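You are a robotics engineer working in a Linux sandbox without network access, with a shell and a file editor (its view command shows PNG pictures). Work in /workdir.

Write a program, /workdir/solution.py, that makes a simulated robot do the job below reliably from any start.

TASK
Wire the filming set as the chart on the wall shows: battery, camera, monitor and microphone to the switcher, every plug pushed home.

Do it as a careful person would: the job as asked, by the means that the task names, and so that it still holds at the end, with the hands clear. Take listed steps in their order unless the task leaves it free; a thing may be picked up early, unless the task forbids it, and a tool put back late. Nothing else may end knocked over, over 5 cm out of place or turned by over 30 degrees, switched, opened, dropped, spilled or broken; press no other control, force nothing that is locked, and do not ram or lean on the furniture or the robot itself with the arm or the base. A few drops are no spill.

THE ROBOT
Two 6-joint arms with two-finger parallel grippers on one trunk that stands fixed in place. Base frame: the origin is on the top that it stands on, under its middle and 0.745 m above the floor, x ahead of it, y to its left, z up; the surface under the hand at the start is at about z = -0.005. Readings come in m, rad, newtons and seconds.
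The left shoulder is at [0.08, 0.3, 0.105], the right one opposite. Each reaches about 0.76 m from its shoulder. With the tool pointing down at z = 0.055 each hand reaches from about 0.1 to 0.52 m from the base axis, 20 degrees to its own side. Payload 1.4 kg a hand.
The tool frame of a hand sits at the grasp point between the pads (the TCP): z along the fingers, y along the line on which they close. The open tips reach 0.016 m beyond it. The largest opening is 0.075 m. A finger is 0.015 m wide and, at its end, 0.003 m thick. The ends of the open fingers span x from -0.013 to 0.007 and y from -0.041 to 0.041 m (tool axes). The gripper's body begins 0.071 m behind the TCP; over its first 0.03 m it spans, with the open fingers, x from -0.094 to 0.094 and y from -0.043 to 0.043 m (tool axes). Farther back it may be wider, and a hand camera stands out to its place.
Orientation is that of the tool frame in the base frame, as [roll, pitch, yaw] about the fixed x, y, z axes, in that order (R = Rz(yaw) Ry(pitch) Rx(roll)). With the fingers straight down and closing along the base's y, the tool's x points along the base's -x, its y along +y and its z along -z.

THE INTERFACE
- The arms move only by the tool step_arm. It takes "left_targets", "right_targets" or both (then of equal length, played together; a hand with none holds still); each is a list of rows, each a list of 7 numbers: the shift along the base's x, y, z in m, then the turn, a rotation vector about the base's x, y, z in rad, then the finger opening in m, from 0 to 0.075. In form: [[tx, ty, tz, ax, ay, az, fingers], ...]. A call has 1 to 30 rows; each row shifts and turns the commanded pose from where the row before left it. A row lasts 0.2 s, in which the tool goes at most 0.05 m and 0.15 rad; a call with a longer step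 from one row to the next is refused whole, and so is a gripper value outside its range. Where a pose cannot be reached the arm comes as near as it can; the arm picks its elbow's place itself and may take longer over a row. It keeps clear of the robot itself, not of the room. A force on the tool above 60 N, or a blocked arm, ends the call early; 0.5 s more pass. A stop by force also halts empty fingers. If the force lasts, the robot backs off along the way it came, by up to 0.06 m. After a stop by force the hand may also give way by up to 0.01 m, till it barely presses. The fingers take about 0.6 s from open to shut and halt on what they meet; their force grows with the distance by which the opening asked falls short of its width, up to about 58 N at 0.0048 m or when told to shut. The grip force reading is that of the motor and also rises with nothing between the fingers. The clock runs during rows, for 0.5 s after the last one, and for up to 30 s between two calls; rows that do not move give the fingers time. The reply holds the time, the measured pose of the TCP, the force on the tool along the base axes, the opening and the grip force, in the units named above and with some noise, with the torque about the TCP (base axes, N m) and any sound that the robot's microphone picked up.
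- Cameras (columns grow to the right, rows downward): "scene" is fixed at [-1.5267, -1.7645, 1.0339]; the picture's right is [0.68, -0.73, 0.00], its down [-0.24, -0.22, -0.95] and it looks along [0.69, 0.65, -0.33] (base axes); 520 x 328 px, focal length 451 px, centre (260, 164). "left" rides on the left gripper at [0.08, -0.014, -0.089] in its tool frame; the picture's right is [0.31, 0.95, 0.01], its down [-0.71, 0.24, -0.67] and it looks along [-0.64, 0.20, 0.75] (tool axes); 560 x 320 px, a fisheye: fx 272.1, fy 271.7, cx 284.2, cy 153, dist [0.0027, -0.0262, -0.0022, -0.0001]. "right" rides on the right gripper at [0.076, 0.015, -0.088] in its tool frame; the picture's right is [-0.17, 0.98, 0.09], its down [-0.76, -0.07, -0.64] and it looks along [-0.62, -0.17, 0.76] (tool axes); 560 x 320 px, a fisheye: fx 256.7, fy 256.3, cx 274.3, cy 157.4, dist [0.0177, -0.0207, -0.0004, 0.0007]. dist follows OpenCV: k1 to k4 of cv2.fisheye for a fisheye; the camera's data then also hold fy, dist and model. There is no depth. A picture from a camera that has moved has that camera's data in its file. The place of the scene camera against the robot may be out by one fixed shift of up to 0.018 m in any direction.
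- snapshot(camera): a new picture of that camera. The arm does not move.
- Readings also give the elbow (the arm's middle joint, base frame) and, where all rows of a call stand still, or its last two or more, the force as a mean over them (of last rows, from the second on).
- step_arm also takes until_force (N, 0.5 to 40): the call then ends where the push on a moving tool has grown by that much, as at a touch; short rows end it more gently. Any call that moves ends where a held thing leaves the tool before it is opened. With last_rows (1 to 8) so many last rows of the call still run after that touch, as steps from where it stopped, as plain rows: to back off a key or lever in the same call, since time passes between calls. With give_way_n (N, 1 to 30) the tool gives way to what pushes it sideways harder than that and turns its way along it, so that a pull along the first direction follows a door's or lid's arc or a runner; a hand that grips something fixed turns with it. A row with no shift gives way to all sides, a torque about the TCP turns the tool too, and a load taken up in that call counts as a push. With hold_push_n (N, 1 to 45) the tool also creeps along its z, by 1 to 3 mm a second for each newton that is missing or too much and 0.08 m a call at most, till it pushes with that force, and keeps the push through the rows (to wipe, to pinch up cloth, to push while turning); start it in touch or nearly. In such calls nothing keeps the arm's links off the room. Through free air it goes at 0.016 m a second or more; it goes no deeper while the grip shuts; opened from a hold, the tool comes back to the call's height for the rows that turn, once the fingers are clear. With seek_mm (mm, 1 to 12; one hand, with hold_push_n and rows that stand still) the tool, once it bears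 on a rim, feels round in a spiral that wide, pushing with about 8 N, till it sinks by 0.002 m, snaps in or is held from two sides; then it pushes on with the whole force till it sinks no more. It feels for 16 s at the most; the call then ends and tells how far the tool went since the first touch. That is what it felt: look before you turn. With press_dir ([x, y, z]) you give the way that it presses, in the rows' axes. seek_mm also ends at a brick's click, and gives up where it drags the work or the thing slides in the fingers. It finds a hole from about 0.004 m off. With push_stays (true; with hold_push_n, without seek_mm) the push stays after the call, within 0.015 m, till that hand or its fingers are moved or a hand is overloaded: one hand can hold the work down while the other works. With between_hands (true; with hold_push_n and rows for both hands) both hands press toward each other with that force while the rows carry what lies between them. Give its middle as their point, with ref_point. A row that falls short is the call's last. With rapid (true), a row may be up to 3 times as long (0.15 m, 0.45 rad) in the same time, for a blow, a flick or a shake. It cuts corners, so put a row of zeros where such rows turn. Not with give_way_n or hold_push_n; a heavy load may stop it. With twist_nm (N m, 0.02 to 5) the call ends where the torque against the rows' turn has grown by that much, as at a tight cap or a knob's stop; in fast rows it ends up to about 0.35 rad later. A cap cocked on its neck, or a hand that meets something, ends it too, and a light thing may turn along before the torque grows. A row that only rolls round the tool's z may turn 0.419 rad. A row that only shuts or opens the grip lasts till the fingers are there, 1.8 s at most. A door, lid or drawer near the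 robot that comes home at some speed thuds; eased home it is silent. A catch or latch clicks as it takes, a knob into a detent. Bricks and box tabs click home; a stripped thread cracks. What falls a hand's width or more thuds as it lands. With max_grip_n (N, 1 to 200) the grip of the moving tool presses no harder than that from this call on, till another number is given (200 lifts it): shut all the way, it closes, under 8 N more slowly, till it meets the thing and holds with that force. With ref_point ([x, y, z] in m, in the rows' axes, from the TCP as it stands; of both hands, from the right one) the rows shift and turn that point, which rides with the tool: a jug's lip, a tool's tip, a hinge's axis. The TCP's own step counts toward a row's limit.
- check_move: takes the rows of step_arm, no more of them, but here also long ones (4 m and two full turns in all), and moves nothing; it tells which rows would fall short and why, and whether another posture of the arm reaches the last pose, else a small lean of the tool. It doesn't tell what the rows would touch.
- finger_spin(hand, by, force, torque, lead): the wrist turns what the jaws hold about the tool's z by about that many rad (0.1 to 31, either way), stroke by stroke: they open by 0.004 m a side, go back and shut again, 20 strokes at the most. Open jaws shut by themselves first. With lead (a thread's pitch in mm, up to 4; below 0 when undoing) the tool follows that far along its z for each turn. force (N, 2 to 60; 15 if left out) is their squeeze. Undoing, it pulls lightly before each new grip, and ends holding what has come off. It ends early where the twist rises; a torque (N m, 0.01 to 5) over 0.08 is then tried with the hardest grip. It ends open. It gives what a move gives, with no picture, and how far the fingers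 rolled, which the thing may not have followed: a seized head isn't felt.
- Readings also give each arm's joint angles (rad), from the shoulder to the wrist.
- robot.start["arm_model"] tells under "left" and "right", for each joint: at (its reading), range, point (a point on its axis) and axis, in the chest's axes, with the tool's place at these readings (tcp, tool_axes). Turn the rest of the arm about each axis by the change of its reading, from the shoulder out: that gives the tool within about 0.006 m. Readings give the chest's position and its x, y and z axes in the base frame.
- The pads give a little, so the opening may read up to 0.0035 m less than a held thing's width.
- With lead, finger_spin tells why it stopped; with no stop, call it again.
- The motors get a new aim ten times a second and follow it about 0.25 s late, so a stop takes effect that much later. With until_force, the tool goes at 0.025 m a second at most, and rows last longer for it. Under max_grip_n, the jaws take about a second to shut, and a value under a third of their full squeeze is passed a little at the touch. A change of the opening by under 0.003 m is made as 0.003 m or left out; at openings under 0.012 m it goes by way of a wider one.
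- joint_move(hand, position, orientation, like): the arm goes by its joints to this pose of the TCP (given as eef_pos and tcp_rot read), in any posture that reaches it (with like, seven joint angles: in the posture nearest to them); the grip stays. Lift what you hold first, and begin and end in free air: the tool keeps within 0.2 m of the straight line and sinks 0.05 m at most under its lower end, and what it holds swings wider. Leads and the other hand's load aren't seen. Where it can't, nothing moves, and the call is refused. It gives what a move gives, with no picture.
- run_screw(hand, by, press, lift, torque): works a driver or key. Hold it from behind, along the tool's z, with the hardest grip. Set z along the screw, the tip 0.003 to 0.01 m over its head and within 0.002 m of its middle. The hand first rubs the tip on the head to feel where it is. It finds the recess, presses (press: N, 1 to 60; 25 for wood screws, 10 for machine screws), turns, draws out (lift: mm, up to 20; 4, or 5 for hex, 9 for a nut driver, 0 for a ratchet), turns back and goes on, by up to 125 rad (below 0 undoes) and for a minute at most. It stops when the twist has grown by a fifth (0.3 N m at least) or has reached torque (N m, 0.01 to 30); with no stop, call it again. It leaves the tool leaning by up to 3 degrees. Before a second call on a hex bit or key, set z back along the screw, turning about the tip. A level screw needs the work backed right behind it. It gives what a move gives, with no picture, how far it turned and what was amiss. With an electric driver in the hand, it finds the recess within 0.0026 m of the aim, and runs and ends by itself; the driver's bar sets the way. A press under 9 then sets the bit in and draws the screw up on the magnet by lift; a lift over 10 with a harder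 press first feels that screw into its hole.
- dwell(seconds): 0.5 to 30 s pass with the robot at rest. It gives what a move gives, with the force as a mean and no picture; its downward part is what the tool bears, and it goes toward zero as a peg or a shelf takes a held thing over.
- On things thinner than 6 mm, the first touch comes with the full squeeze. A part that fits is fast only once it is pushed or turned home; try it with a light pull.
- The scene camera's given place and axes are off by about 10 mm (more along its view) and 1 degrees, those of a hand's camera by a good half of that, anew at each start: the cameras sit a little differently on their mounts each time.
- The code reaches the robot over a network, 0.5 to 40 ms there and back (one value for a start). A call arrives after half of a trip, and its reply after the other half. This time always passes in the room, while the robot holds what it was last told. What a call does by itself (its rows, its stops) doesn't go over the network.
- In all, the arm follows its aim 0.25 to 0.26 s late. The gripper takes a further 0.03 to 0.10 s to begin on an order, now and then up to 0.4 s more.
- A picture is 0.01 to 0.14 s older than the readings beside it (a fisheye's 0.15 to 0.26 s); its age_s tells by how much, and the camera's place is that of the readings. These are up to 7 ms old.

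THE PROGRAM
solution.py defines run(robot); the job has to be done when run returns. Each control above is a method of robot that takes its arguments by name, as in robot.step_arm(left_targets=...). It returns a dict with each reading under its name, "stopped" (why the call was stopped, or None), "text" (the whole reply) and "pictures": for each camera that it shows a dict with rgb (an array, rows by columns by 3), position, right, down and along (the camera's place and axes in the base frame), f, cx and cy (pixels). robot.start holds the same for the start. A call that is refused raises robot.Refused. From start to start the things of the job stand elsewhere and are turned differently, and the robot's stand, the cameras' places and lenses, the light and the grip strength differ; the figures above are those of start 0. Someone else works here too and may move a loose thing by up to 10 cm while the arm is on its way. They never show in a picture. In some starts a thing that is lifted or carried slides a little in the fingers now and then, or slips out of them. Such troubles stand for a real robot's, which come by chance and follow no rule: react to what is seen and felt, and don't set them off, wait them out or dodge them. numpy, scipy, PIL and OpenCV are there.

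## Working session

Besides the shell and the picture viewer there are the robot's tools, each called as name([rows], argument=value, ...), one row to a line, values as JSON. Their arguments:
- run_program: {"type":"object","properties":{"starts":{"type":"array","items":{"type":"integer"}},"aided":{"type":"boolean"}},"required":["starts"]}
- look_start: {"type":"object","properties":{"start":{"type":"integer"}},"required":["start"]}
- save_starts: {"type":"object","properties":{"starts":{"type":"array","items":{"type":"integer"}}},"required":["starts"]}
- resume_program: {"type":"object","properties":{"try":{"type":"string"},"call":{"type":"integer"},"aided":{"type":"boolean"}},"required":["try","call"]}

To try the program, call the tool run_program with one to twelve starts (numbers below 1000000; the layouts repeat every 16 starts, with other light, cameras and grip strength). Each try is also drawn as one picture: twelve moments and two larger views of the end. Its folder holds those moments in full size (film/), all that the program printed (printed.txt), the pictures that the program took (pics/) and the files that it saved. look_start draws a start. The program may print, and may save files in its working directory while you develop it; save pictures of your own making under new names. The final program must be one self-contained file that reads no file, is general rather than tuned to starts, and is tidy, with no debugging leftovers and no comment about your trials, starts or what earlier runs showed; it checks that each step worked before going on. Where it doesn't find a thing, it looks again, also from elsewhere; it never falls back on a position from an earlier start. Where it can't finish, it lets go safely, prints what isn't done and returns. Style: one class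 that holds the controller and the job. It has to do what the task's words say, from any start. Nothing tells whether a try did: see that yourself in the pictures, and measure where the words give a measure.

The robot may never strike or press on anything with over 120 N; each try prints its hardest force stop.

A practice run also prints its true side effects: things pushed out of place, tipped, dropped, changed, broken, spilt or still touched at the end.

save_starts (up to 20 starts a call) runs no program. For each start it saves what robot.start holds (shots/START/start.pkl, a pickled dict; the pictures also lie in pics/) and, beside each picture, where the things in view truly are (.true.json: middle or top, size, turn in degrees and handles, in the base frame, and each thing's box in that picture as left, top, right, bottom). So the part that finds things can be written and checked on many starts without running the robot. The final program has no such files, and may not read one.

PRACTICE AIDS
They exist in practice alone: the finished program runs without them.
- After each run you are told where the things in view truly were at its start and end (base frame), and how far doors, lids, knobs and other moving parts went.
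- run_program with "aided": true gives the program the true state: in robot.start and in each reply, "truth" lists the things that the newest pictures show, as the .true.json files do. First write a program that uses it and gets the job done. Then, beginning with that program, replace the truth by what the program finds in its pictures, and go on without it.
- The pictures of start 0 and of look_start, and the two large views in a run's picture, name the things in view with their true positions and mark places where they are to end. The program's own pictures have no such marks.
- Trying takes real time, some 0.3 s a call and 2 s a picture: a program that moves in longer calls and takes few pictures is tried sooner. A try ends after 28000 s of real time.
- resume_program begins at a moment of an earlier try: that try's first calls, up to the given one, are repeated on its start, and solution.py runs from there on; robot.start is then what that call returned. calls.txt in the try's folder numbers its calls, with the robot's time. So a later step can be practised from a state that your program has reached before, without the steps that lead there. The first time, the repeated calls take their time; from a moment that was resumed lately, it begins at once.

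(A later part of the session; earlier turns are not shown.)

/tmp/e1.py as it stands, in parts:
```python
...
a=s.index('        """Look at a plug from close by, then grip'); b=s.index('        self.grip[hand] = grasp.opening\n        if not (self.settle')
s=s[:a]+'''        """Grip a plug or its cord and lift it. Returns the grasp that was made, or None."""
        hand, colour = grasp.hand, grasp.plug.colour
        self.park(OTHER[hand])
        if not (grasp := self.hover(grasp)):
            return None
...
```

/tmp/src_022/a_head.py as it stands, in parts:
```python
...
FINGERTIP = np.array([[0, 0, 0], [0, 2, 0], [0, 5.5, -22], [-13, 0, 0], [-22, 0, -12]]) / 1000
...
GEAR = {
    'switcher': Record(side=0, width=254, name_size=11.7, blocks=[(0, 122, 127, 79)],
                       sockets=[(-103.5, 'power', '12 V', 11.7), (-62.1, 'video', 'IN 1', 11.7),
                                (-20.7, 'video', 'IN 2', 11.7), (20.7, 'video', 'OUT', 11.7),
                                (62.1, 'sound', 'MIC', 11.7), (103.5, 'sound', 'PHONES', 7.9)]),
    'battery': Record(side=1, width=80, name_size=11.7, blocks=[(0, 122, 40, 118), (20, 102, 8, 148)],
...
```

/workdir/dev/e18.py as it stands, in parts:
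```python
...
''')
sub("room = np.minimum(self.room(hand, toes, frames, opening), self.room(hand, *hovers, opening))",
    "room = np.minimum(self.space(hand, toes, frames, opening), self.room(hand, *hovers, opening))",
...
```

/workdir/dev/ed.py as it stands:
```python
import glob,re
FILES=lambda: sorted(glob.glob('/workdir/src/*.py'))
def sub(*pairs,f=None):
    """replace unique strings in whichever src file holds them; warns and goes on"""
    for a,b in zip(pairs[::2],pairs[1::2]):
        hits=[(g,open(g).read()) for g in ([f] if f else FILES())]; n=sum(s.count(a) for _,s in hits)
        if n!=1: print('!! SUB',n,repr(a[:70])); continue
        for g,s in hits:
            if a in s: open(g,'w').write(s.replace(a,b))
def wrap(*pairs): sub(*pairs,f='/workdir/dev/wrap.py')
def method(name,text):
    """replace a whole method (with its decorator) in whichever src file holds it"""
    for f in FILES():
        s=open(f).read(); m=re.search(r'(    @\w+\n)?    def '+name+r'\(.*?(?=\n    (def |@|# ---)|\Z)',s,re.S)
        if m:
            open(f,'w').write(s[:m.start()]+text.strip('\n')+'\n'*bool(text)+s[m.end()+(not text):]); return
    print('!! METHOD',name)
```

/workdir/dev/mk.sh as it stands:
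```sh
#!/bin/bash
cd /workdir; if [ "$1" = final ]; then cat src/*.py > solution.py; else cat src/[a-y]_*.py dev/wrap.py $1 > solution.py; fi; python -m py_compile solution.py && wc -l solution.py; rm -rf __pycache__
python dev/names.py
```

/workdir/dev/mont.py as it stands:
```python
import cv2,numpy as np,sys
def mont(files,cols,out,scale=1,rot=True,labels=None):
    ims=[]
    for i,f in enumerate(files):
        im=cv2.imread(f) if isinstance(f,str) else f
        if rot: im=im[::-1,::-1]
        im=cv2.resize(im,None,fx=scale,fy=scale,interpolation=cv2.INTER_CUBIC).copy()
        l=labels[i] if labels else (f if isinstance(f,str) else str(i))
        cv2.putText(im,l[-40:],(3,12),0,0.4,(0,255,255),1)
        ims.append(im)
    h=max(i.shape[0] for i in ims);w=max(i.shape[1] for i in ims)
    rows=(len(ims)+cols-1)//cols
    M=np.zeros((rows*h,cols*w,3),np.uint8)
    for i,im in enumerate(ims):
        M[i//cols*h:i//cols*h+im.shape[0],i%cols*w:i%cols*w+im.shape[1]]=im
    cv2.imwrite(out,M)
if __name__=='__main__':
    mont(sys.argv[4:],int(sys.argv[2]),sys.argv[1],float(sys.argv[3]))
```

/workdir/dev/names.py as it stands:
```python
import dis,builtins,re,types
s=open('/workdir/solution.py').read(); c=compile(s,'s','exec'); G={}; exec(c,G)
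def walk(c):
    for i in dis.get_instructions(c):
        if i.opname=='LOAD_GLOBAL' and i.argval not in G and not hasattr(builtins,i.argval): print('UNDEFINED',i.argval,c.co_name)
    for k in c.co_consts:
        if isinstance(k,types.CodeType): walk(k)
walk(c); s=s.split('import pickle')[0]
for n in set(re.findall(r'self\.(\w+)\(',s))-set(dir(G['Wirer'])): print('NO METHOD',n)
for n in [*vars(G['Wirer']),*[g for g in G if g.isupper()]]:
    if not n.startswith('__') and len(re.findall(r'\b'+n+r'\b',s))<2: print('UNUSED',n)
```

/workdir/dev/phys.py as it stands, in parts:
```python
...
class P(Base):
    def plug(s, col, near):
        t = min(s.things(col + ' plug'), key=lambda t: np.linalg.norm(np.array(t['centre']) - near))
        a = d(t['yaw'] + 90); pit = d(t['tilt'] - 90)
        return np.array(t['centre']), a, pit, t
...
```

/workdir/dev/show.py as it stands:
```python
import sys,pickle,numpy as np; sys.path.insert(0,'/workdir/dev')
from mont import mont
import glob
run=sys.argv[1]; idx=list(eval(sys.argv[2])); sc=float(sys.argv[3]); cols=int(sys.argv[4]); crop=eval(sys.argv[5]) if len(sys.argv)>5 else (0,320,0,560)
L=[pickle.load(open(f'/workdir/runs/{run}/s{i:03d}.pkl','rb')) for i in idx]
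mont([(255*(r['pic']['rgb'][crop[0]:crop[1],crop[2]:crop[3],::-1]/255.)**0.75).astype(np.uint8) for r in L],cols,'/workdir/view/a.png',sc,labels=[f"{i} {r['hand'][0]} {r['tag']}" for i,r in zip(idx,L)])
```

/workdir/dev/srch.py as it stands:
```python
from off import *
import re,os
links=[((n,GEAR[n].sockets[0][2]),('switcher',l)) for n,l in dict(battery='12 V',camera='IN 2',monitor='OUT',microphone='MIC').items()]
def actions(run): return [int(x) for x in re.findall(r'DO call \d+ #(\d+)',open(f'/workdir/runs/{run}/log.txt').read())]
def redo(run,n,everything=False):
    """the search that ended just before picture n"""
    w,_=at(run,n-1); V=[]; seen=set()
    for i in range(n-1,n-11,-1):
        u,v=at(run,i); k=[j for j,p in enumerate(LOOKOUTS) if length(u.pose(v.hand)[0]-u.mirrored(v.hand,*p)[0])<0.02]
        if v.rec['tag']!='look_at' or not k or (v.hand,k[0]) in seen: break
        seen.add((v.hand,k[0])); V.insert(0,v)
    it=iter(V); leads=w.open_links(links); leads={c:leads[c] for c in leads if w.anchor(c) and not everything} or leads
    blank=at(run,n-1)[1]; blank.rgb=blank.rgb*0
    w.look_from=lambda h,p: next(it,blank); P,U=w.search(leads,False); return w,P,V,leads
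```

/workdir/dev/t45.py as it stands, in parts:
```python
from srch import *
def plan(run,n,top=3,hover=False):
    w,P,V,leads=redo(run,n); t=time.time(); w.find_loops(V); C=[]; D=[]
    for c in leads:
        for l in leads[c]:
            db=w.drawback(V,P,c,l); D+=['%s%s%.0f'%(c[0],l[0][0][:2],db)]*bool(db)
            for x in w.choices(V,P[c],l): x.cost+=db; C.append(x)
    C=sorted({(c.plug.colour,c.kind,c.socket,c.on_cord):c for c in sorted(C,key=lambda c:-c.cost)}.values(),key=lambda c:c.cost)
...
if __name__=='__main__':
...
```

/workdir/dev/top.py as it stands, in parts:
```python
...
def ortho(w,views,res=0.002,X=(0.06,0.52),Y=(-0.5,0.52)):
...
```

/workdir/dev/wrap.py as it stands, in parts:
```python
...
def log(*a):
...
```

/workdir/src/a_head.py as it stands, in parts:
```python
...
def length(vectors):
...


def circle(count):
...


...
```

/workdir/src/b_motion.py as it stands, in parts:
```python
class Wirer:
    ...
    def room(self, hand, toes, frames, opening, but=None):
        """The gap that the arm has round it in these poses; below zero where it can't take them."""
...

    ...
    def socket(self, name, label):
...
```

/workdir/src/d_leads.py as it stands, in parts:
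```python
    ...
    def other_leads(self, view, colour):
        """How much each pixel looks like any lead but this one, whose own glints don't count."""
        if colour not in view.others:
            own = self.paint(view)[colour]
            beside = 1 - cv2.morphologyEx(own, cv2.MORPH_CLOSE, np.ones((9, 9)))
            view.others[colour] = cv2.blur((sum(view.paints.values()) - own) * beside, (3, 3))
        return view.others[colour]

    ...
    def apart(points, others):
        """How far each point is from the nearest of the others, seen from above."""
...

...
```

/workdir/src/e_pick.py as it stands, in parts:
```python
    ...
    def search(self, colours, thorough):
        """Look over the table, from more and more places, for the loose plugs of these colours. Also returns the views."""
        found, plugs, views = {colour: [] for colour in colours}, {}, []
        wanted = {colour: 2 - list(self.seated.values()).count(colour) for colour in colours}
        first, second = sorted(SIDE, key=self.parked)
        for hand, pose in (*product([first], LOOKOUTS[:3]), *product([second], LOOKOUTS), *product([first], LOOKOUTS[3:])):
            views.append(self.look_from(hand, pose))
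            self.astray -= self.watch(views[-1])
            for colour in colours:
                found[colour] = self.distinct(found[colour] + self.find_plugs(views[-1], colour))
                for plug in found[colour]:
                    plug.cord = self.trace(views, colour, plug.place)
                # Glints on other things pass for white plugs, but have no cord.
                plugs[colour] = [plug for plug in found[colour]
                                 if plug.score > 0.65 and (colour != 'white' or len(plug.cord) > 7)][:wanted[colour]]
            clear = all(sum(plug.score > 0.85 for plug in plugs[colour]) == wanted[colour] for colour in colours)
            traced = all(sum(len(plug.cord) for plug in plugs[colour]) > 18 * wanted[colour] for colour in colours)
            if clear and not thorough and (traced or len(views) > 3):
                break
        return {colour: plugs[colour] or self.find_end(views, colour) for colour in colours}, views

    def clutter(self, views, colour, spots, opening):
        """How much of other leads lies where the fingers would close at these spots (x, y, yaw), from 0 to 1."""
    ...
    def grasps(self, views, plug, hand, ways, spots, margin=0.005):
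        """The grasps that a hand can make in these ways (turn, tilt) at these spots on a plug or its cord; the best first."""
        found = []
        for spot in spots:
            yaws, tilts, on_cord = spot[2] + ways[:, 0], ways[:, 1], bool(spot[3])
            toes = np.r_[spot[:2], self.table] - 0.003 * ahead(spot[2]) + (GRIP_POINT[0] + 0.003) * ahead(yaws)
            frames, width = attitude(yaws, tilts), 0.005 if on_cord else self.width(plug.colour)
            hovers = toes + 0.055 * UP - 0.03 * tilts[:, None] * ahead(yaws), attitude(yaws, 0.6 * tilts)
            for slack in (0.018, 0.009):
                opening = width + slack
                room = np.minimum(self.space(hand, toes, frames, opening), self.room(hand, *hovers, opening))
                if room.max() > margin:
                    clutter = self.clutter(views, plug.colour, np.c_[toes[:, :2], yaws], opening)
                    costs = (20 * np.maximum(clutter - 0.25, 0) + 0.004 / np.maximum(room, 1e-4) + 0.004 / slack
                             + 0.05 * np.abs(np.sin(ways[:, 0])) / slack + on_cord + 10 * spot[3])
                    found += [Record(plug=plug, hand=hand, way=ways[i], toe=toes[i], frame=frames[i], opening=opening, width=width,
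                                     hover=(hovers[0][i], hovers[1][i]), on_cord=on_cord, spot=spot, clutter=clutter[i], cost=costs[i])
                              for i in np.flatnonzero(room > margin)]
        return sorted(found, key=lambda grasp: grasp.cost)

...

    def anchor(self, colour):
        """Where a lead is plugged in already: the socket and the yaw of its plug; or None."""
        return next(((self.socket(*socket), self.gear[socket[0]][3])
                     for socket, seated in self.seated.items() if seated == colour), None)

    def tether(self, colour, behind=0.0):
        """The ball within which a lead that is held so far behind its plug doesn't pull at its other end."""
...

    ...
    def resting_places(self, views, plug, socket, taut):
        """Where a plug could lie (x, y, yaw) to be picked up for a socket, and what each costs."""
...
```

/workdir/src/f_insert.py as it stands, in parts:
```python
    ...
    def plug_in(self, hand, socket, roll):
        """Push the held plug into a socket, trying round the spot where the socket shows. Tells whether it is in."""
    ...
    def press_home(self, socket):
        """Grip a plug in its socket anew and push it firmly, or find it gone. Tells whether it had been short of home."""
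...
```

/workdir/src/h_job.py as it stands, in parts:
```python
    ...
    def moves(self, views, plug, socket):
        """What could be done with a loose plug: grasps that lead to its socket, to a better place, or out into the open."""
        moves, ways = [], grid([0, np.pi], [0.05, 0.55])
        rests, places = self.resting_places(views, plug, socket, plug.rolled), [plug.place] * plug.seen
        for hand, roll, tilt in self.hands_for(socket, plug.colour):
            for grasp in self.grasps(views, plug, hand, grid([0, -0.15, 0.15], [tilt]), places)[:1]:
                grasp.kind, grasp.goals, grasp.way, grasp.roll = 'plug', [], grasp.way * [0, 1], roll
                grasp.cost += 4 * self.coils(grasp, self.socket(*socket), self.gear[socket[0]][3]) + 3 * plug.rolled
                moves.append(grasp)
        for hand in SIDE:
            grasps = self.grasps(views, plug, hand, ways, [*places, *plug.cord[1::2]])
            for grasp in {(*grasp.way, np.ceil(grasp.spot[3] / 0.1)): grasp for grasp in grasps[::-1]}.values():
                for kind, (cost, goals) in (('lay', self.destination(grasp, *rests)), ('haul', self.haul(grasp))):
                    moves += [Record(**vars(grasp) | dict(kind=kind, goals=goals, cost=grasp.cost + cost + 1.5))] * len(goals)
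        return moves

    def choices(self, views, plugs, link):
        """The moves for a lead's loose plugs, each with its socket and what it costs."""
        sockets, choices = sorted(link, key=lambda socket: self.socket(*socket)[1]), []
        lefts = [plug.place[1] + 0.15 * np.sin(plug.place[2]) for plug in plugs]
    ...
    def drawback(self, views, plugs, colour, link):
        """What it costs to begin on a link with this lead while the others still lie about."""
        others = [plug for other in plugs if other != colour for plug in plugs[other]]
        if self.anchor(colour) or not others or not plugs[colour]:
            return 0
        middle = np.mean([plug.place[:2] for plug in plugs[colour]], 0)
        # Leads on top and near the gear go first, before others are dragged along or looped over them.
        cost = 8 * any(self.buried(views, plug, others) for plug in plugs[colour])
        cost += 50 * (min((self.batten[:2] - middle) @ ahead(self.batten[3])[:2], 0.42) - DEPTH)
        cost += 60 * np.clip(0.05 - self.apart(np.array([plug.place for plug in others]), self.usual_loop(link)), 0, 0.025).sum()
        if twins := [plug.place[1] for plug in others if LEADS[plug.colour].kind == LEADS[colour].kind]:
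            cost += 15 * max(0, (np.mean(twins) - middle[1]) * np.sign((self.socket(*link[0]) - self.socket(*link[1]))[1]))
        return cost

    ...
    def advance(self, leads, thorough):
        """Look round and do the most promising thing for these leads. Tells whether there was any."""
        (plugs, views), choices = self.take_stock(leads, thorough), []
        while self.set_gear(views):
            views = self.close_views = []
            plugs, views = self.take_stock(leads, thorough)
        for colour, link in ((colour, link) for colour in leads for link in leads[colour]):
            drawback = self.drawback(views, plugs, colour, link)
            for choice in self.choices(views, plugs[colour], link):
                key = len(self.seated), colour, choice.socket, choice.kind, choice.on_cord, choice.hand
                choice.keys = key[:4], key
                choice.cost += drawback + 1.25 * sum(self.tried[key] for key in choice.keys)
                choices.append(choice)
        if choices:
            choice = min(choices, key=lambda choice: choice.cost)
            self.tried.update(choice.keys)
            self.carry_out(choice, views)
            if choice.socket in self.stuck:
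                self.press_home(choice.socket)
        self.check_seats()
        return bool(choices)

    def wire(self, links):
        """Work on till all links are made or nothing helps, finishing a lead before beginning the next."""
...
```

View /workdir/view/a.png

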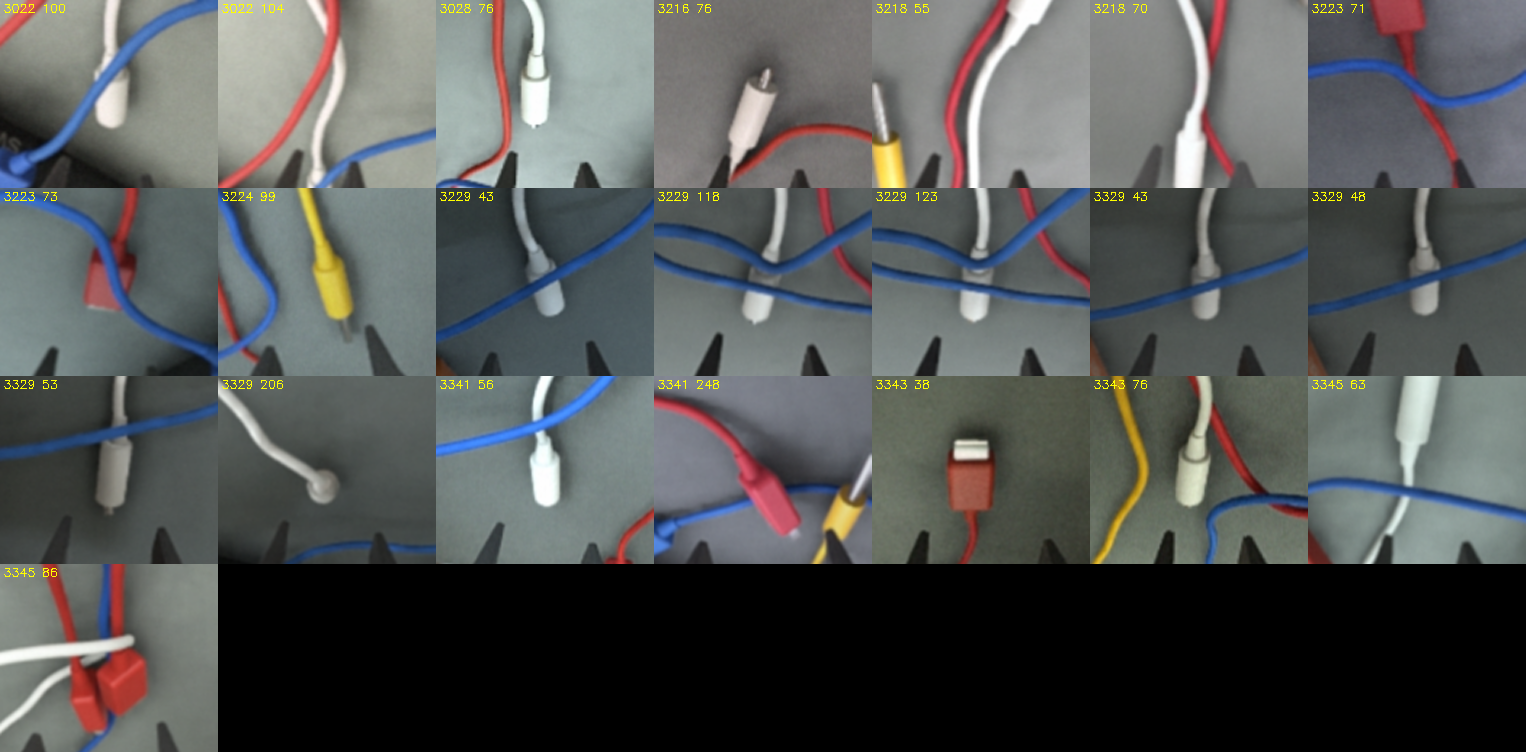

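```bash
cd /workdir/dev && cat > e20.py <<'E'
from ed import *
method('space', '''
    def cord_gap(self, toes, frames, opening):
        """How far the wired cords stay from the fingers in these poses, and from between them."""
        x, y, z = np.moveaxis((self.loops - toes[..., None, :]) @ frames, -1, 0)
        return np.max([x, z, 0.6 * z - 0.8 * (x - FINGERTIP[3, 0]), np.abs(y) - opening / 2 - 0.002 + 0.18 * z], 0).min(-1, initial=1)

    def space(self, hand, toes, frames, opening):
        return np.minimum(self.room(hand, toes, frames, opening), self.cord_gap(toes, frames, opening))
''')
sub("room = np.minimum(self.space(hand, toes, frames, opening), self.room(hand, *hovers, opening))",
    "room = np.minimum(self.room(hand, toes, frames, opening), self.room(hand, *hovers, opening))",
    "clutter = self.clutter(views, plug.colour, np.c_[toes[:, :2], yaws], opening)\n",
    "clutter = np.maximum(self.clutter(views, plug.colour, np.c_[toes[:, :2], yaws], opening),\n                                         np.clip(0.8 - 100 * self.cord_gap(toes, frames, opening), 0, 1.2))\n",
    '''        """How much each pixel looks like any lead but this one, whose own glints don't count."""
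''','''        """How much each pixel looks like any lead but this one. Wired ones count less, as they may hang high above it."""
''',
    "            view.others[colour] = cv2.blur((sum(view.paints.values()) - own) * beside, (3, 3))\n",
    "            others = sum(paint * (0.35 if self.anchor(other) else 1) for other, paint in view.paints.items() if other != colour)\n            view.others[colour] = cv2.blur(others * beside, (3, 3))\n",
    "drawback = self.drawback(views, plugs, colour, link)", "drawback = self.drawback(views, plugs, colour, link)",
    "cost = 8 * any(self.buried", "cost = 13 * any(self.buried", "cost += 50 * (min((self.batten", "cost += 100 * (min((self.batten",
    "cost += 60 * np.clip(0.05 - self.apart(np.array(", "cost += 80 * np.clip(0.05 - self.apart(np.array(", "cost += 15 * max(0, (np.mean(twins)", "cost += 20 * max(0, (np.mean(twins)",
    '''            grasps = self.grasps(views, plug, hand, ways, [*places, *plug.cord[1::2]])
''','''            grasps = self.grasps(views, plug, hand, ways, [*places, *spots])
''',
    '''        rests, places = self.resting_places(views, plug, socket, plug.rolled), [plug.place] * plug.seen
''','''        rests, places, spots = self.resting_places(views, plug, socket, plug.rolled), [plug.place] * plug.seen, plug.cord[1::2]
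        if anchor := self.anchor(plug.colour):
            spots = spots[length(spots[:, :2] - anchor[0][:2]) > 0.11]
''')
sub("0.35 if self.anchor(other) else 1", "0.35 if self.loose_ends(other) == 0 else 1",
    "        wanted = {colour: 2 - list(self.seated.values()).count(colour) for colour in colours}\n", "        wanted = {colour: self.loose_ends(colour) for colour in colours}\n",
    "    def anchor(self, colour):", '''    def loose_ends(self, colour):
        return 2 - list(self.seated.values()).count(colour)

    def anchor(self, colour):''')
E
python e20.py; export OMP_NUM_THREADS=1; cat > t47.py <<'E'
from t45 import *
from top import ortho,mont
I=[];Lb=[]
for x in eval(sys.argv[1]):
    w,P,V,C=plan(*x); img,to=ortho(w,V)
    for p in w.loops: cv2.circle(img,to(p),0,(0,0,0),-1)
    for p in sum(P.values(),[]):
        cv2.circle(img,to(p.place),7,(255,0,255),1)
        for q in p.cord: cv2.circle(img,to(q),1,(0,255,0),-1)
    for c in C[:1]:
        cv2.arrowedLine(img,to(c.toe),to(c.goals[0][0] if c.goals else w.socket(*c.socket)),(255,255,0),1)
    I.append(img[::-1,::-1].copy()); Lb.append(str(x))
mont(I,3,'/workdir/view/a.png',1.0,labels=Lb)
E
python t47.py "[('033_start45',n) for n in (86,97,119)]+[('033_start41',n) for n in (83,94,99)]"
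```

```text
033:45 86 | r haul mon r[289 124 136 0]w0>203,156 c11.4 | r lay OUT l[306 54 113 5]w180>225,190 c12.7 | r haul OUT l[306 54 113 5]w180>163,-84 c13.4 || was right red [282 98] , OUT
033:45 97 |  || was left red [282 98] lay [170 120]
033:45 119 |  || was right red [343 66] cord10 lay [244 -301]
033:41 83 rmo21 ymi22 | y plug MIC r[150 49 67 0]w0 c27.5 | r lay mon r[218 -61 212 4]w180>239,-265 c27.7 | r lay mon l[187 -85 224 0]w0>320,20 c28.3 || was left red [188 -86] lay [290 40]
033:41 94 | r haul mon r[203 55 -58 10]w180>127,-131 B70 c7.2 | r lay mon r[203 55 -58 10]w180>212,-232 B70 c13.1 | r plug mon r[278 -7 -34 0]w0 B20 c22.1 || was right red [203 56] cord10 haul [112 92]
033:41 99 | r haul mon l[299 -17 144 4]w180>155,-157 B70 c26.7 | r haul mon r[263 -16 204 0]w180>168,-56 NOWAY c30.4 | r lay mon r[263 -16 204 0]w180>290,-79 NOWAY c32.7 || was right red [329 -44] cord8 haul [150 -127]
```

View /workdir/view/a.png

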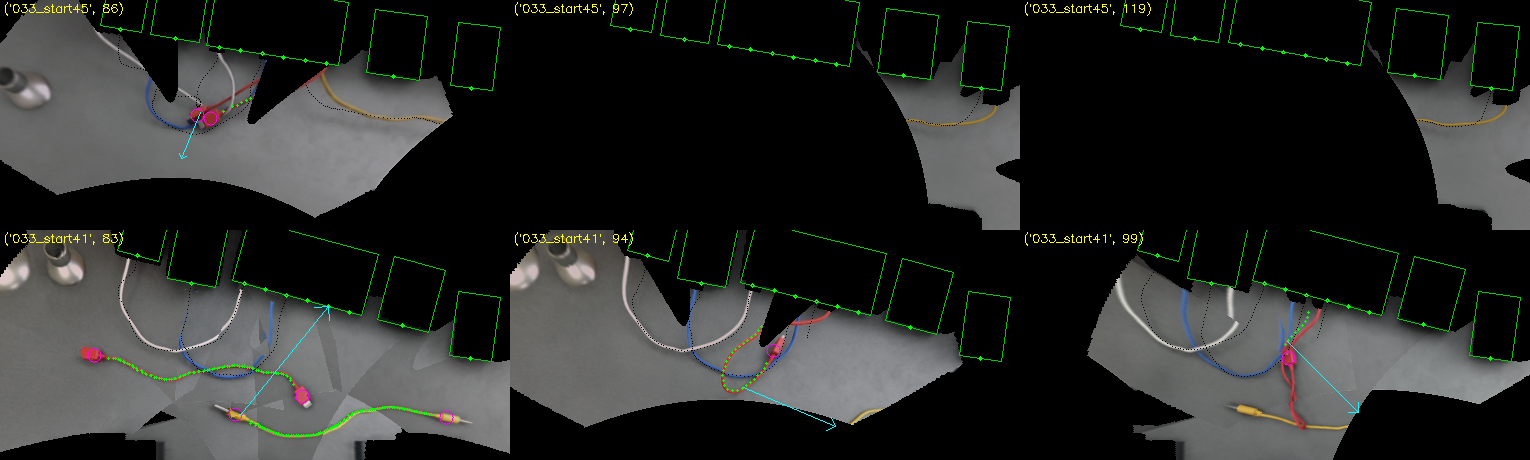

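```bash
cd /workdir/dev && cat > e21.py <<'E'
from ed import *
sub('''        rests, places, spots = self.resting_places(views, plug, socket, plug.rolled), [plug.place] * plug.seen, plug.cord[1::2]
        if anchor := self.anchor(plug.colour):
            spots = spots[length(spots[:, :2] - anchor[0][:2]) > 0.11]
''','''        rests, places = self.resting_places(views, plug, socket, plug.rolled), [plug.place] * plug.seen
''', "[*places, *spots])", "[*places, *plug.cord[1::2]])",
'''cost=grasp.cost + cost + 1.5))] * len(goals)
''','''cost=grasp.cost + cost + 1.5))] * len(goals)
        # A cord that seems to reach its socket too soon has been followed wrongly where it crosses itself.
        if (tether := self.tether(plug.colour)) and self.apart(tether[0], plug.cord[:18]) < 0.05:
            for move in moves:
                move.cost += 8 * move.on_cord
''')
E
python e21.py; cd ..; export OMP_NUM_THREADS=1; dev/mk.sh && timeout 500 python dev/mock.py 027_start6 60 8 2>&1 | tail -8 | cut -c1-200; cat dev/res.py
```

```text
1907 solution.py
  take True [-0.1 0.1 -12.2] shut[19.2] <0 37>[29]
    #44 q0.30
  ==> -
 search #55 w[341 -257]<-115>0.98 w[428 168]<60>0.89 r[250 -87]<-99>1.03 r[230 330]<114>1.02 b[461 36]<-7>0.15 y[147 251]<120>0.96 y[152 -192]<-96>0.9
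DO call 156 #55 t0 left blue [363 54] <-19> way <0 32> cord10? haul [155 57]<-180> cost 6.6
  take False  None
  ==> -
mock took 119 s
"""res.py RUN PIC BODYFILE: a dev solution that starts with the state saved at picture PIC"""
import sys,pickle,base64,glob,subprocess
run,i,body=sys.argv[1],int(sys.argv[2]),open(sys.argv[3]).read()
r=pickle.load(open(f'/workdir/runs/{run}/s{i:03d}.pkl','rb')); st=pickle.load(open(f'/workdir/runs/{run}/start.pkl','rb'))
blob=base64.b64encode(pickle.dumps((st,r['state']))).decode()
open('/tmp/res_tail.py','w').write(f'''
def run(robot):
    import base64
    st, state = pickle.loads(base64.b64decode("{blob}")); p = Proxy.__new__(Proxy); p.__dict__.update(r=robot, start=st, Refused=robot.Refused, truth=robot.start.get('truth') or [], calls=0, moves=[], last={{}})
    pickle.dump(st, open('start.pkl', 'wb')); w = Dev(p); w.__dict__.update(state); w.reading = robot.start; w.aim = {{h: w.motors(h) for h in SIDE}}; w.gs = w.td = ''
    try: body(w, p)
    except Exception: log(traceback.format_exc()); print('EXCEPTION')
    pickle.dump(w.robot.moves, open('moves.pkl', 'wb')); log('END seated', len(w.seated), 'calls', p.calls)
{body}''')
subprocess.run(['/workdir/dev/mk.sh','/tmp/res_tail.py']); print('picture at call',r['call'])
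```

```bash
cd /workdir && cat > dev/body_stuck.py <<'E'
def body(w, p):
    so = ('switcher', '12 V')
    log('plug_in', w.plug_in('left', so, 0.0), w.stuck)
    if so in w.stuck: w.press_home(so)
    log(w.stuck)
    w.wire([((n,GEAR[n].sockets[0][2]),('switcher',l)) for n,l in dict(battery='12 V',camera='IN 2',monitor='OUT',microphone='MIC').items()])
E
python dev/res.py 033_start37 63 dev/body_stuck.py
```

```text
1921 solution.py
picture at call 336
```

resume_program(try="033_start37", call=336, aided=true)

```text
start 37: the program ran to its end; ended at 967 s after 216 calls; force stops 0; side effects: none; picture: runs/034_start37/film.png
truly, at the start (base frame, m): yellow lead middle [0.214, 0.097, -0.007]; yellow plug middle [0.2, 0.325, -0.003], turned -3.0 degrees; yellow plug middle [0.268, -0.128, -0.003], turned -164.0 degrees; red lead middle [0.266, 0.202, -0.007]; red plug middle [0.249, 0.414, -0.004], turned -35.0 degrees; red plug middle [0.279, -0.018, -0.004], turned -177.0 degrees; white lead middle [0.322, 0.049, -0.007]; white plug middle [0.308, 0.269, -0.003], turned 5.0 degrees; white plug middle [0.341, -0.171, -0.003], turned -173.0 degrees; blue lead middle [0.343, 0.132, -0.006]; blue plug middle [0.305, 0.345, -0.004], turned -10.0 degrees; blue plug middle [0.404, -0.08, -0.004], turned -172.0 degrees; microphone middle [0.513, -0.226, 0.096], turned -111.0 degrees; switcher middle [0.497, 0.153, 0.03], turned -83.0 degrees; camera middle [0.449, 0.358, 0.064], turned -90.0 degrees; monitor middle [0.523, -0.07, 0.088], turned -83.0 degrees
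truly, at the end (base frame, m): yellow lead middle [0.362, -0.079, 0.019]; yellow plug middle [0.44, 0.083, 0.032], turned -82.0 degrees; yellow plug middle [0.475, -0.222, 0.032], turned -84.0 degrees; red lead middle [0.332, -0.004, 0.009]; red plug middle [0.423, 0.124, 0.031], turned -86.0 degrees; red plug middle [0.449, -0.079, 0.031], turned -81.0 degrees; white lead middle [0.299, 0.359, 0.008]; white plug middle [0.384, 0.487, 0.031], turned -82.0 degrees; white plug middle [0.407, 0.248, 0.031], turned -82.0 degrees; blue lead middle [0.318, 0.254, 0.007]; blue plug middle [0.4, 0.348, 0.031], turned -87.0 degrees; blue plug middle [0.418, 0.164, 0.032], turned -80.0 degrees; switcher middle [0.499, 0.154, 0.03], turned -83.0 degrees; monitor middle [0.527, -0.069, 0.088], turned -83.0 degrees; camera middle [0.478, 0.356, 0.064], turned -83.0 degrees; microphone middle [0.543, -0.215, 0.096], turned -83.0 degrees
```

```bash
cd /workdir; cut -c1-200 runs/034_start37/log.txt | head -40; grep -v '^  [0-9]\[\|^  1[0-9]\[' runs/034_start37/push.txt | head -40 | cut -c1-120
```

```text
    ! 25 snap stopped in row 5 (left hand): the arm was blocked; the commanded pose is now the measured  ['push', 'push', 'press', 'press']
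    #0 q0.66 sight1[-0.5 -0.8 0.1] #1 q0.66[-4.1 0.6 0.8]<-0 1> push [-0.4 0.2 1.0]<0 0> SNAP 28[4.0 0.2 -1.0][9.4 1.6 1.3]<0 3>F[-0 -1 4]
plug_in True set()
set()
 search #5 y[199 320]<92>1.01 y[267 -123]<-71>1.00
    NO TRAVEL #7 left [222 539 140] [207 638 140] <74 29 61 100 -27 113> at [222 539 140] look_at
    NO TRAVEL #14 right [363 -389 138] [308 -25 140] <55 28 63 98 -27 109> at [363 -389 138] look_at
   LF bat12
DO call 59 #17 t688 left yellow [267 -123] <-71> way <0 32>  lay [350 -180]<-32> cost 3.4
  take True [-1.0 0.6 3.2] shut[11.5] <0 32>[31]
  ==> -
 search #21 y[358 -189]<-41>0.96 y[189 211]<94>0.90
    NO TRAVEL #23 left [221 536 140] [205 636 140] <74 29 62 100 -27 113> at [221 536 140] look_at
    NO TRAVEL #30 right [363 -391 139] [309 -26 140] <55 28 64 97 -27 109> at [363 -391 139] look_at
   LF bat12
DO call 105 #33 t780 right yellow [358 -189] <-41> way <0 37>  ('microphone', 'SOUND') cost 0.5
  take True [2.0 -0.7 1.8] shut[11.5] <0 37>[31]
    ! 145 snap None ['push', 'push', 'press', 'press']
    #34 q0.58 sight1[0.2 2.1 -0.4] #35 q0.60[0.7 -0.5 0.4]<1 3> push [-6.5 1.4 -1.3]<-2 -2> SNAP 24[66.7 -2.5 2.8][28.6 0.7 1.3]<-1 -1>F[-14 -0 -2]
  ==> SEATED
      ~ microphone [515 -219 7] [543 -215 7]
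 search #37 y[195 71]<105>0.96
    NO TRAVEL #41 left [268 271 141] [219 641 140] <72 31 58 101 -27 112> at [268 271 141] look_at
    NO TRAVEL #47 right [341 -232 141] [311 -23 140] <55 29 62 98 -27 110> at [341 -232 141] look_at
   LF batcammicmonswi13
DO call 178 #50 t905 right yellow [195 71] <105> way <0 37>  ('switcher', 'MIC') cost 0.8
  take True [-1.0 1.7 3.6] shut[11.7] <0 37>[31]
    ! 213 snap None ['push', 'push', 'press', 'press']
    #51 q0.57 sight1[0.1 -0.4 0.0] #52 q0.58[-2.3 -0.0 1.4]<-0 1> push [-2.6 0.8 1.0]<0 0> SNAP 24[36.6 -3.4 1.1][29.8 -0.1 1.0]<1 0>F[-20 -1 0]
  ==> SEATED
END seated 8 calls 216
('switcher', '12 V')
  26
  [-4.4 -1.2 0.5] true[-0.4 0.2 1.0]<0 0>
  20[7.3 1.5 1.3][6.6 0.8 1.3]<1 3>F[-20 0 2]
  24[8.9 0.9 0.5][7.5 0.6 1.2]<1 5>F[-18 1 -1]
  28[4.0 0.2 -1.0][9.4 1.6 1.3]<0 3>F[-0 -1 4]
('microphone', 'SOUND')
  146
  [-3.8 -0.2 -0.5] true[-6.5 1.4 -1.3]<-2 -2>
  20[55.8 -2.1 1.6][18.6 0.3 0.3]<-2 -1>F[-17 -1 1]
  24[63.4 -2.2 3.1][25.5 0.1 2.3]<-1 -1>F[-13 -1 -4]
  24[66.7 -2.5 2.8][28.6 0.7 1.3]<-1 -1>F[-14 -0 -2]
('switcher', 'MIC')
  214
  [-4.2 0.1 1.0] true[-2.6 0.8 1.0]<0 0>
  20[24.7 -4.9 1.0][18.5 -0.1 0.6]<0 1>F[-22 1 6]
  24[29.3 -4.0 0.6][22.6 0.3 1.6]<0 1>F[-18 1 5]
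  24[36.6 -3.4 1.1][29.8 -0.1 1.0]<1 0>F[-20 -1 0]
```

```bash
cd /workdir && python dev/show.py 034_start37 "[4,5,6,7,8,36]" 0.9 3; sed -n '/def draw_face/,/def detail/p' src/c_faces.py
```

```text
    def draw_face(self, name):
        """A drawing of a face, centred on its row of sockets, and its landmarks: x, y, half width, half height."""
        gear, middle = GEAR[name], GEAR[name].width // 2 + 20
        sheet, marks = np.zeros((100 * DOTS, 2 * middle * DOTS), np.float32), []
        x, y = np.meshgrid((np.arange(sheet.shape[1]) + 0.5) / DOTS - middle, (np.arange(100 * DOTS) + 0.5) / DOTS - 50)
        texts = [(name.upper(), 0, 24.5, gear.name_size, 0.55)]
        for across, kind, label, size in gear.sockets:
            half = 12 if kind == 'video' else 8
            hole = ((np.abs(x - across) < 7.3) & (np.abs(y) < 2.8) if kind == 'video'
                    else np.hypot(x - across, y) < (3 if kind == 'power' else 3.5))
            sheet[(np.abs(x - across) < half) & (np.abs(y) < 8) & ~hole] = 0.8
            marks.append((across, 0, half + 2.5, 10.5))
            texts.append((label, across, -15.8, size, 1.0))
        for text, across, down, size, ink in texts:
            spans = self.draw_text(sheet, text, middle + across, 50 + down, size, ink) - middle
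            marks += [((part[0, 0] + part[-1, 1]) / 2, down, (part[-1, 1] - part[0, 0]) / 2 + 0.5, 0.35 * size + 2)
                      for part in np.array_split(spans, len(spans) // 2)]
        return Record(sheet=cv2.resize(sheet, None, fx=2 / DOTS, fy=2 / DOTS, interpolation=cv2.INTER_AREA),
                      marks=np.array(marks), middle=middle)

    def on_face(self, place, x, y, scale=None):
        """Base points of a face's points, x to the right and y down (mm)."""
        x, y = np.asarray(x)[..., None], np.asarray(y)[..., None]
        return place[:3] + (scale or self.scale) / 1000 * (x * ahead(place[3] - np.pi / 2) - y * UP)

    def match_marks(self, view, eye, name, place, reach):
        """Find a face's landmarks within reach (mm) of where they should be: x, y, column, row, score."""
        drawing, found, slack = self.drawings[name], [], int(2 * reach)
        x, y = np.meshgrid(np.arange(0.25 - drawing.middle, drawing.middle, 0.5), np.arange(-49.75, 50, 0.5))
        pixels = self.project(view, eye, self.on_face(place, x, y))
        image, mid = self.sample(view.grey, pixels), 2 * drawing.middle
        blur = np.minimum(6, 1 / length(pixels[[100, 101], [mid + 1, mid]] - pixels[100, mid]))
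        model = cv2.GaussianBlur(drawing.sheet, (0, 0), sigmaX=blur[0], sigmaY=blur[1])
        for across, down, half_x, half_y in drawing.marks:
            x0, x1 = int(mid + 2 * (across - half_x)), int(mid + 2 * (across + half_x)) + 1
            y0, y1 = int(100 + 2 * (down - half_y)), int(100 + 2 * (down + half_y)) + 1
            score = cv2.matchTemplate(image[y0 - slack:y1 + slack, x0 - slack:x1 + slack], model[y0:y1, x0:x1],
                                      cv2.TM_CCOEFF_NORMED)
            _, best, _, (i, j) = cv2.minMaxLoc(score)
            if best > 0.75 and 0 < min(i, j) and max(i, j) < 2 * slack:
                di, dj = ((b - a) / (2 * (2 * best - a - b) + 1e-9)
                          for a, b in (score[j, [i - 1, i + 1]], score[[j - 1, j + 1], i]))
                point = self.on_face(place, across + (i + di - slack) / 2, down + (j + dj - slack) / 2)
                found.append([across, down, *self.project(view, eye, point), best])
        return np.reshape(found, (-1, 5))

    def read_face(self, view, name, place):
        """The landmarks of a face that shows about where place puts it, and its place by them; or None."""
        eye = first = self.eye(view)
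        to_face = place[:3] - eye[0]
        if (length(to_face) > 0.48 or to_face @ ahead(place[3]) < 0.4 * length(to_face)
                or to_face @ eye[1][:, 2] < 0.4 * length(to_face)):
            return None

        def moved(change):
            spin = turn(change[:3])
            return place[:3] - spin @ to_face + change[3:], spin @ first[1]

        def misses(change):
            return self.project(view, moved(change), self.on_face(place, *marks[:, :2].T)) - marks[:, 2:4]

        change = np.zeros(6)
        for reach in (5, 4, 2.5, 2):
            marks = self.match_marks(view, eye, name, place, reach)
            if len(marks) < 3:
                return None
            change = fit(lambda c: misses(c).ravel() / 0.3, change, 0, np.r_[0.04, 0.04, 0.2, [0.02] * 3], (20, 6, 2, 2))
            eye = moved(change)
        marks = marks[length(misses(change)) < 1.2]
        if len(marks) < 4 or np.ptp(marks[:, 1]) < 10:
            return None
        return marks, place - np.r_[change[3:], change[2]]

    @staticmethod
    def detail(image):
```

View /workdir/view/a.png

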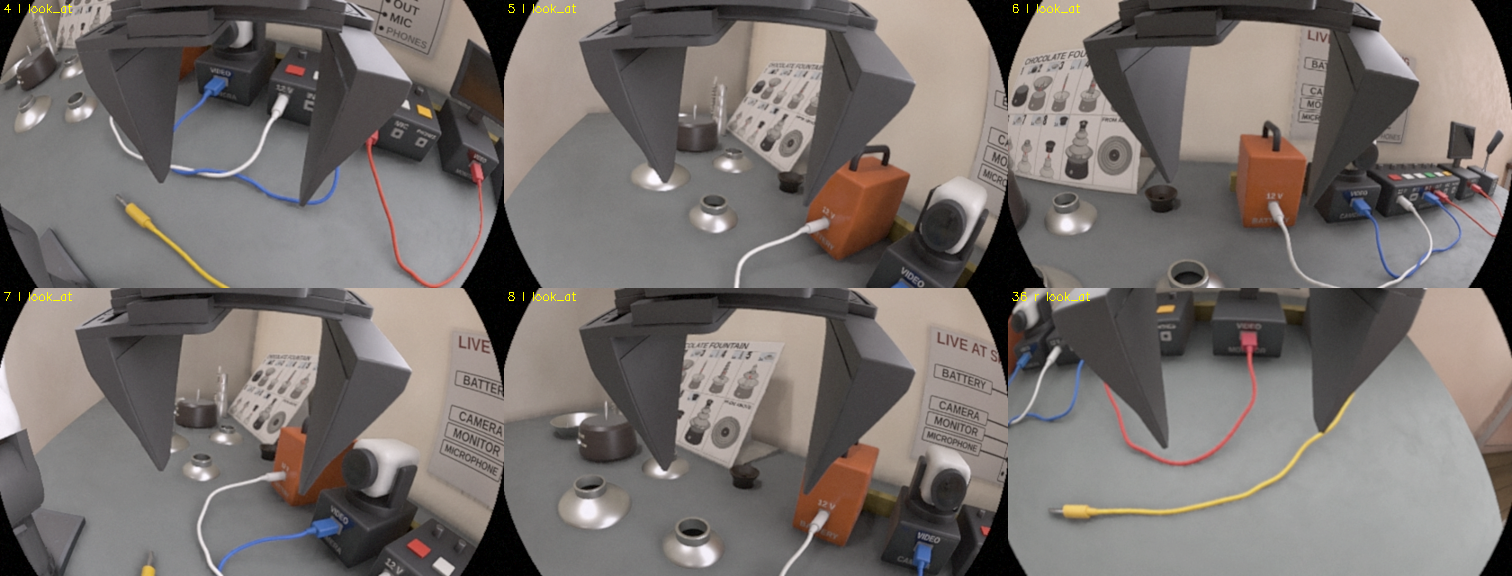

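```bash
cd /workdir; ls; wc -l src/*; ls runs | tail -20; cat dev/mk.sh
```

```text
dev
keep
pics
runs
shots
solution.py
src
start0
view
   185 src/a_head.py
   273 src/b_motion.py
   250 src/c_faces.py
   240 src/d_leads.py
    42 src/d_wall.py
   264 src/e_pick.py
   222 src/f_insert.py
   102 src/g_gear.py
   227 src/h_job.py
     4 src/z_main.py
  1809 total
032_start17
032_start18
032_start20
032_start23
032_start24
032_start25
032_start26
032_start27
032_start29
032_start30
032_start31
033_start29
033_start30
033_start34
033_start37
033_start41
033_start43
033_start45
033_start46
034_start37
#!/bin/bash
cd /workdir; if [ "$1" = final ]; then cat src/*.py > solution.py; else cat src/[a-y]_*.py dev/wrap.py $1 > solution.py; fi; python -m py_compile solution.py && wc -l solution.py; rm -rf __pycache__
python dev/names.py
```

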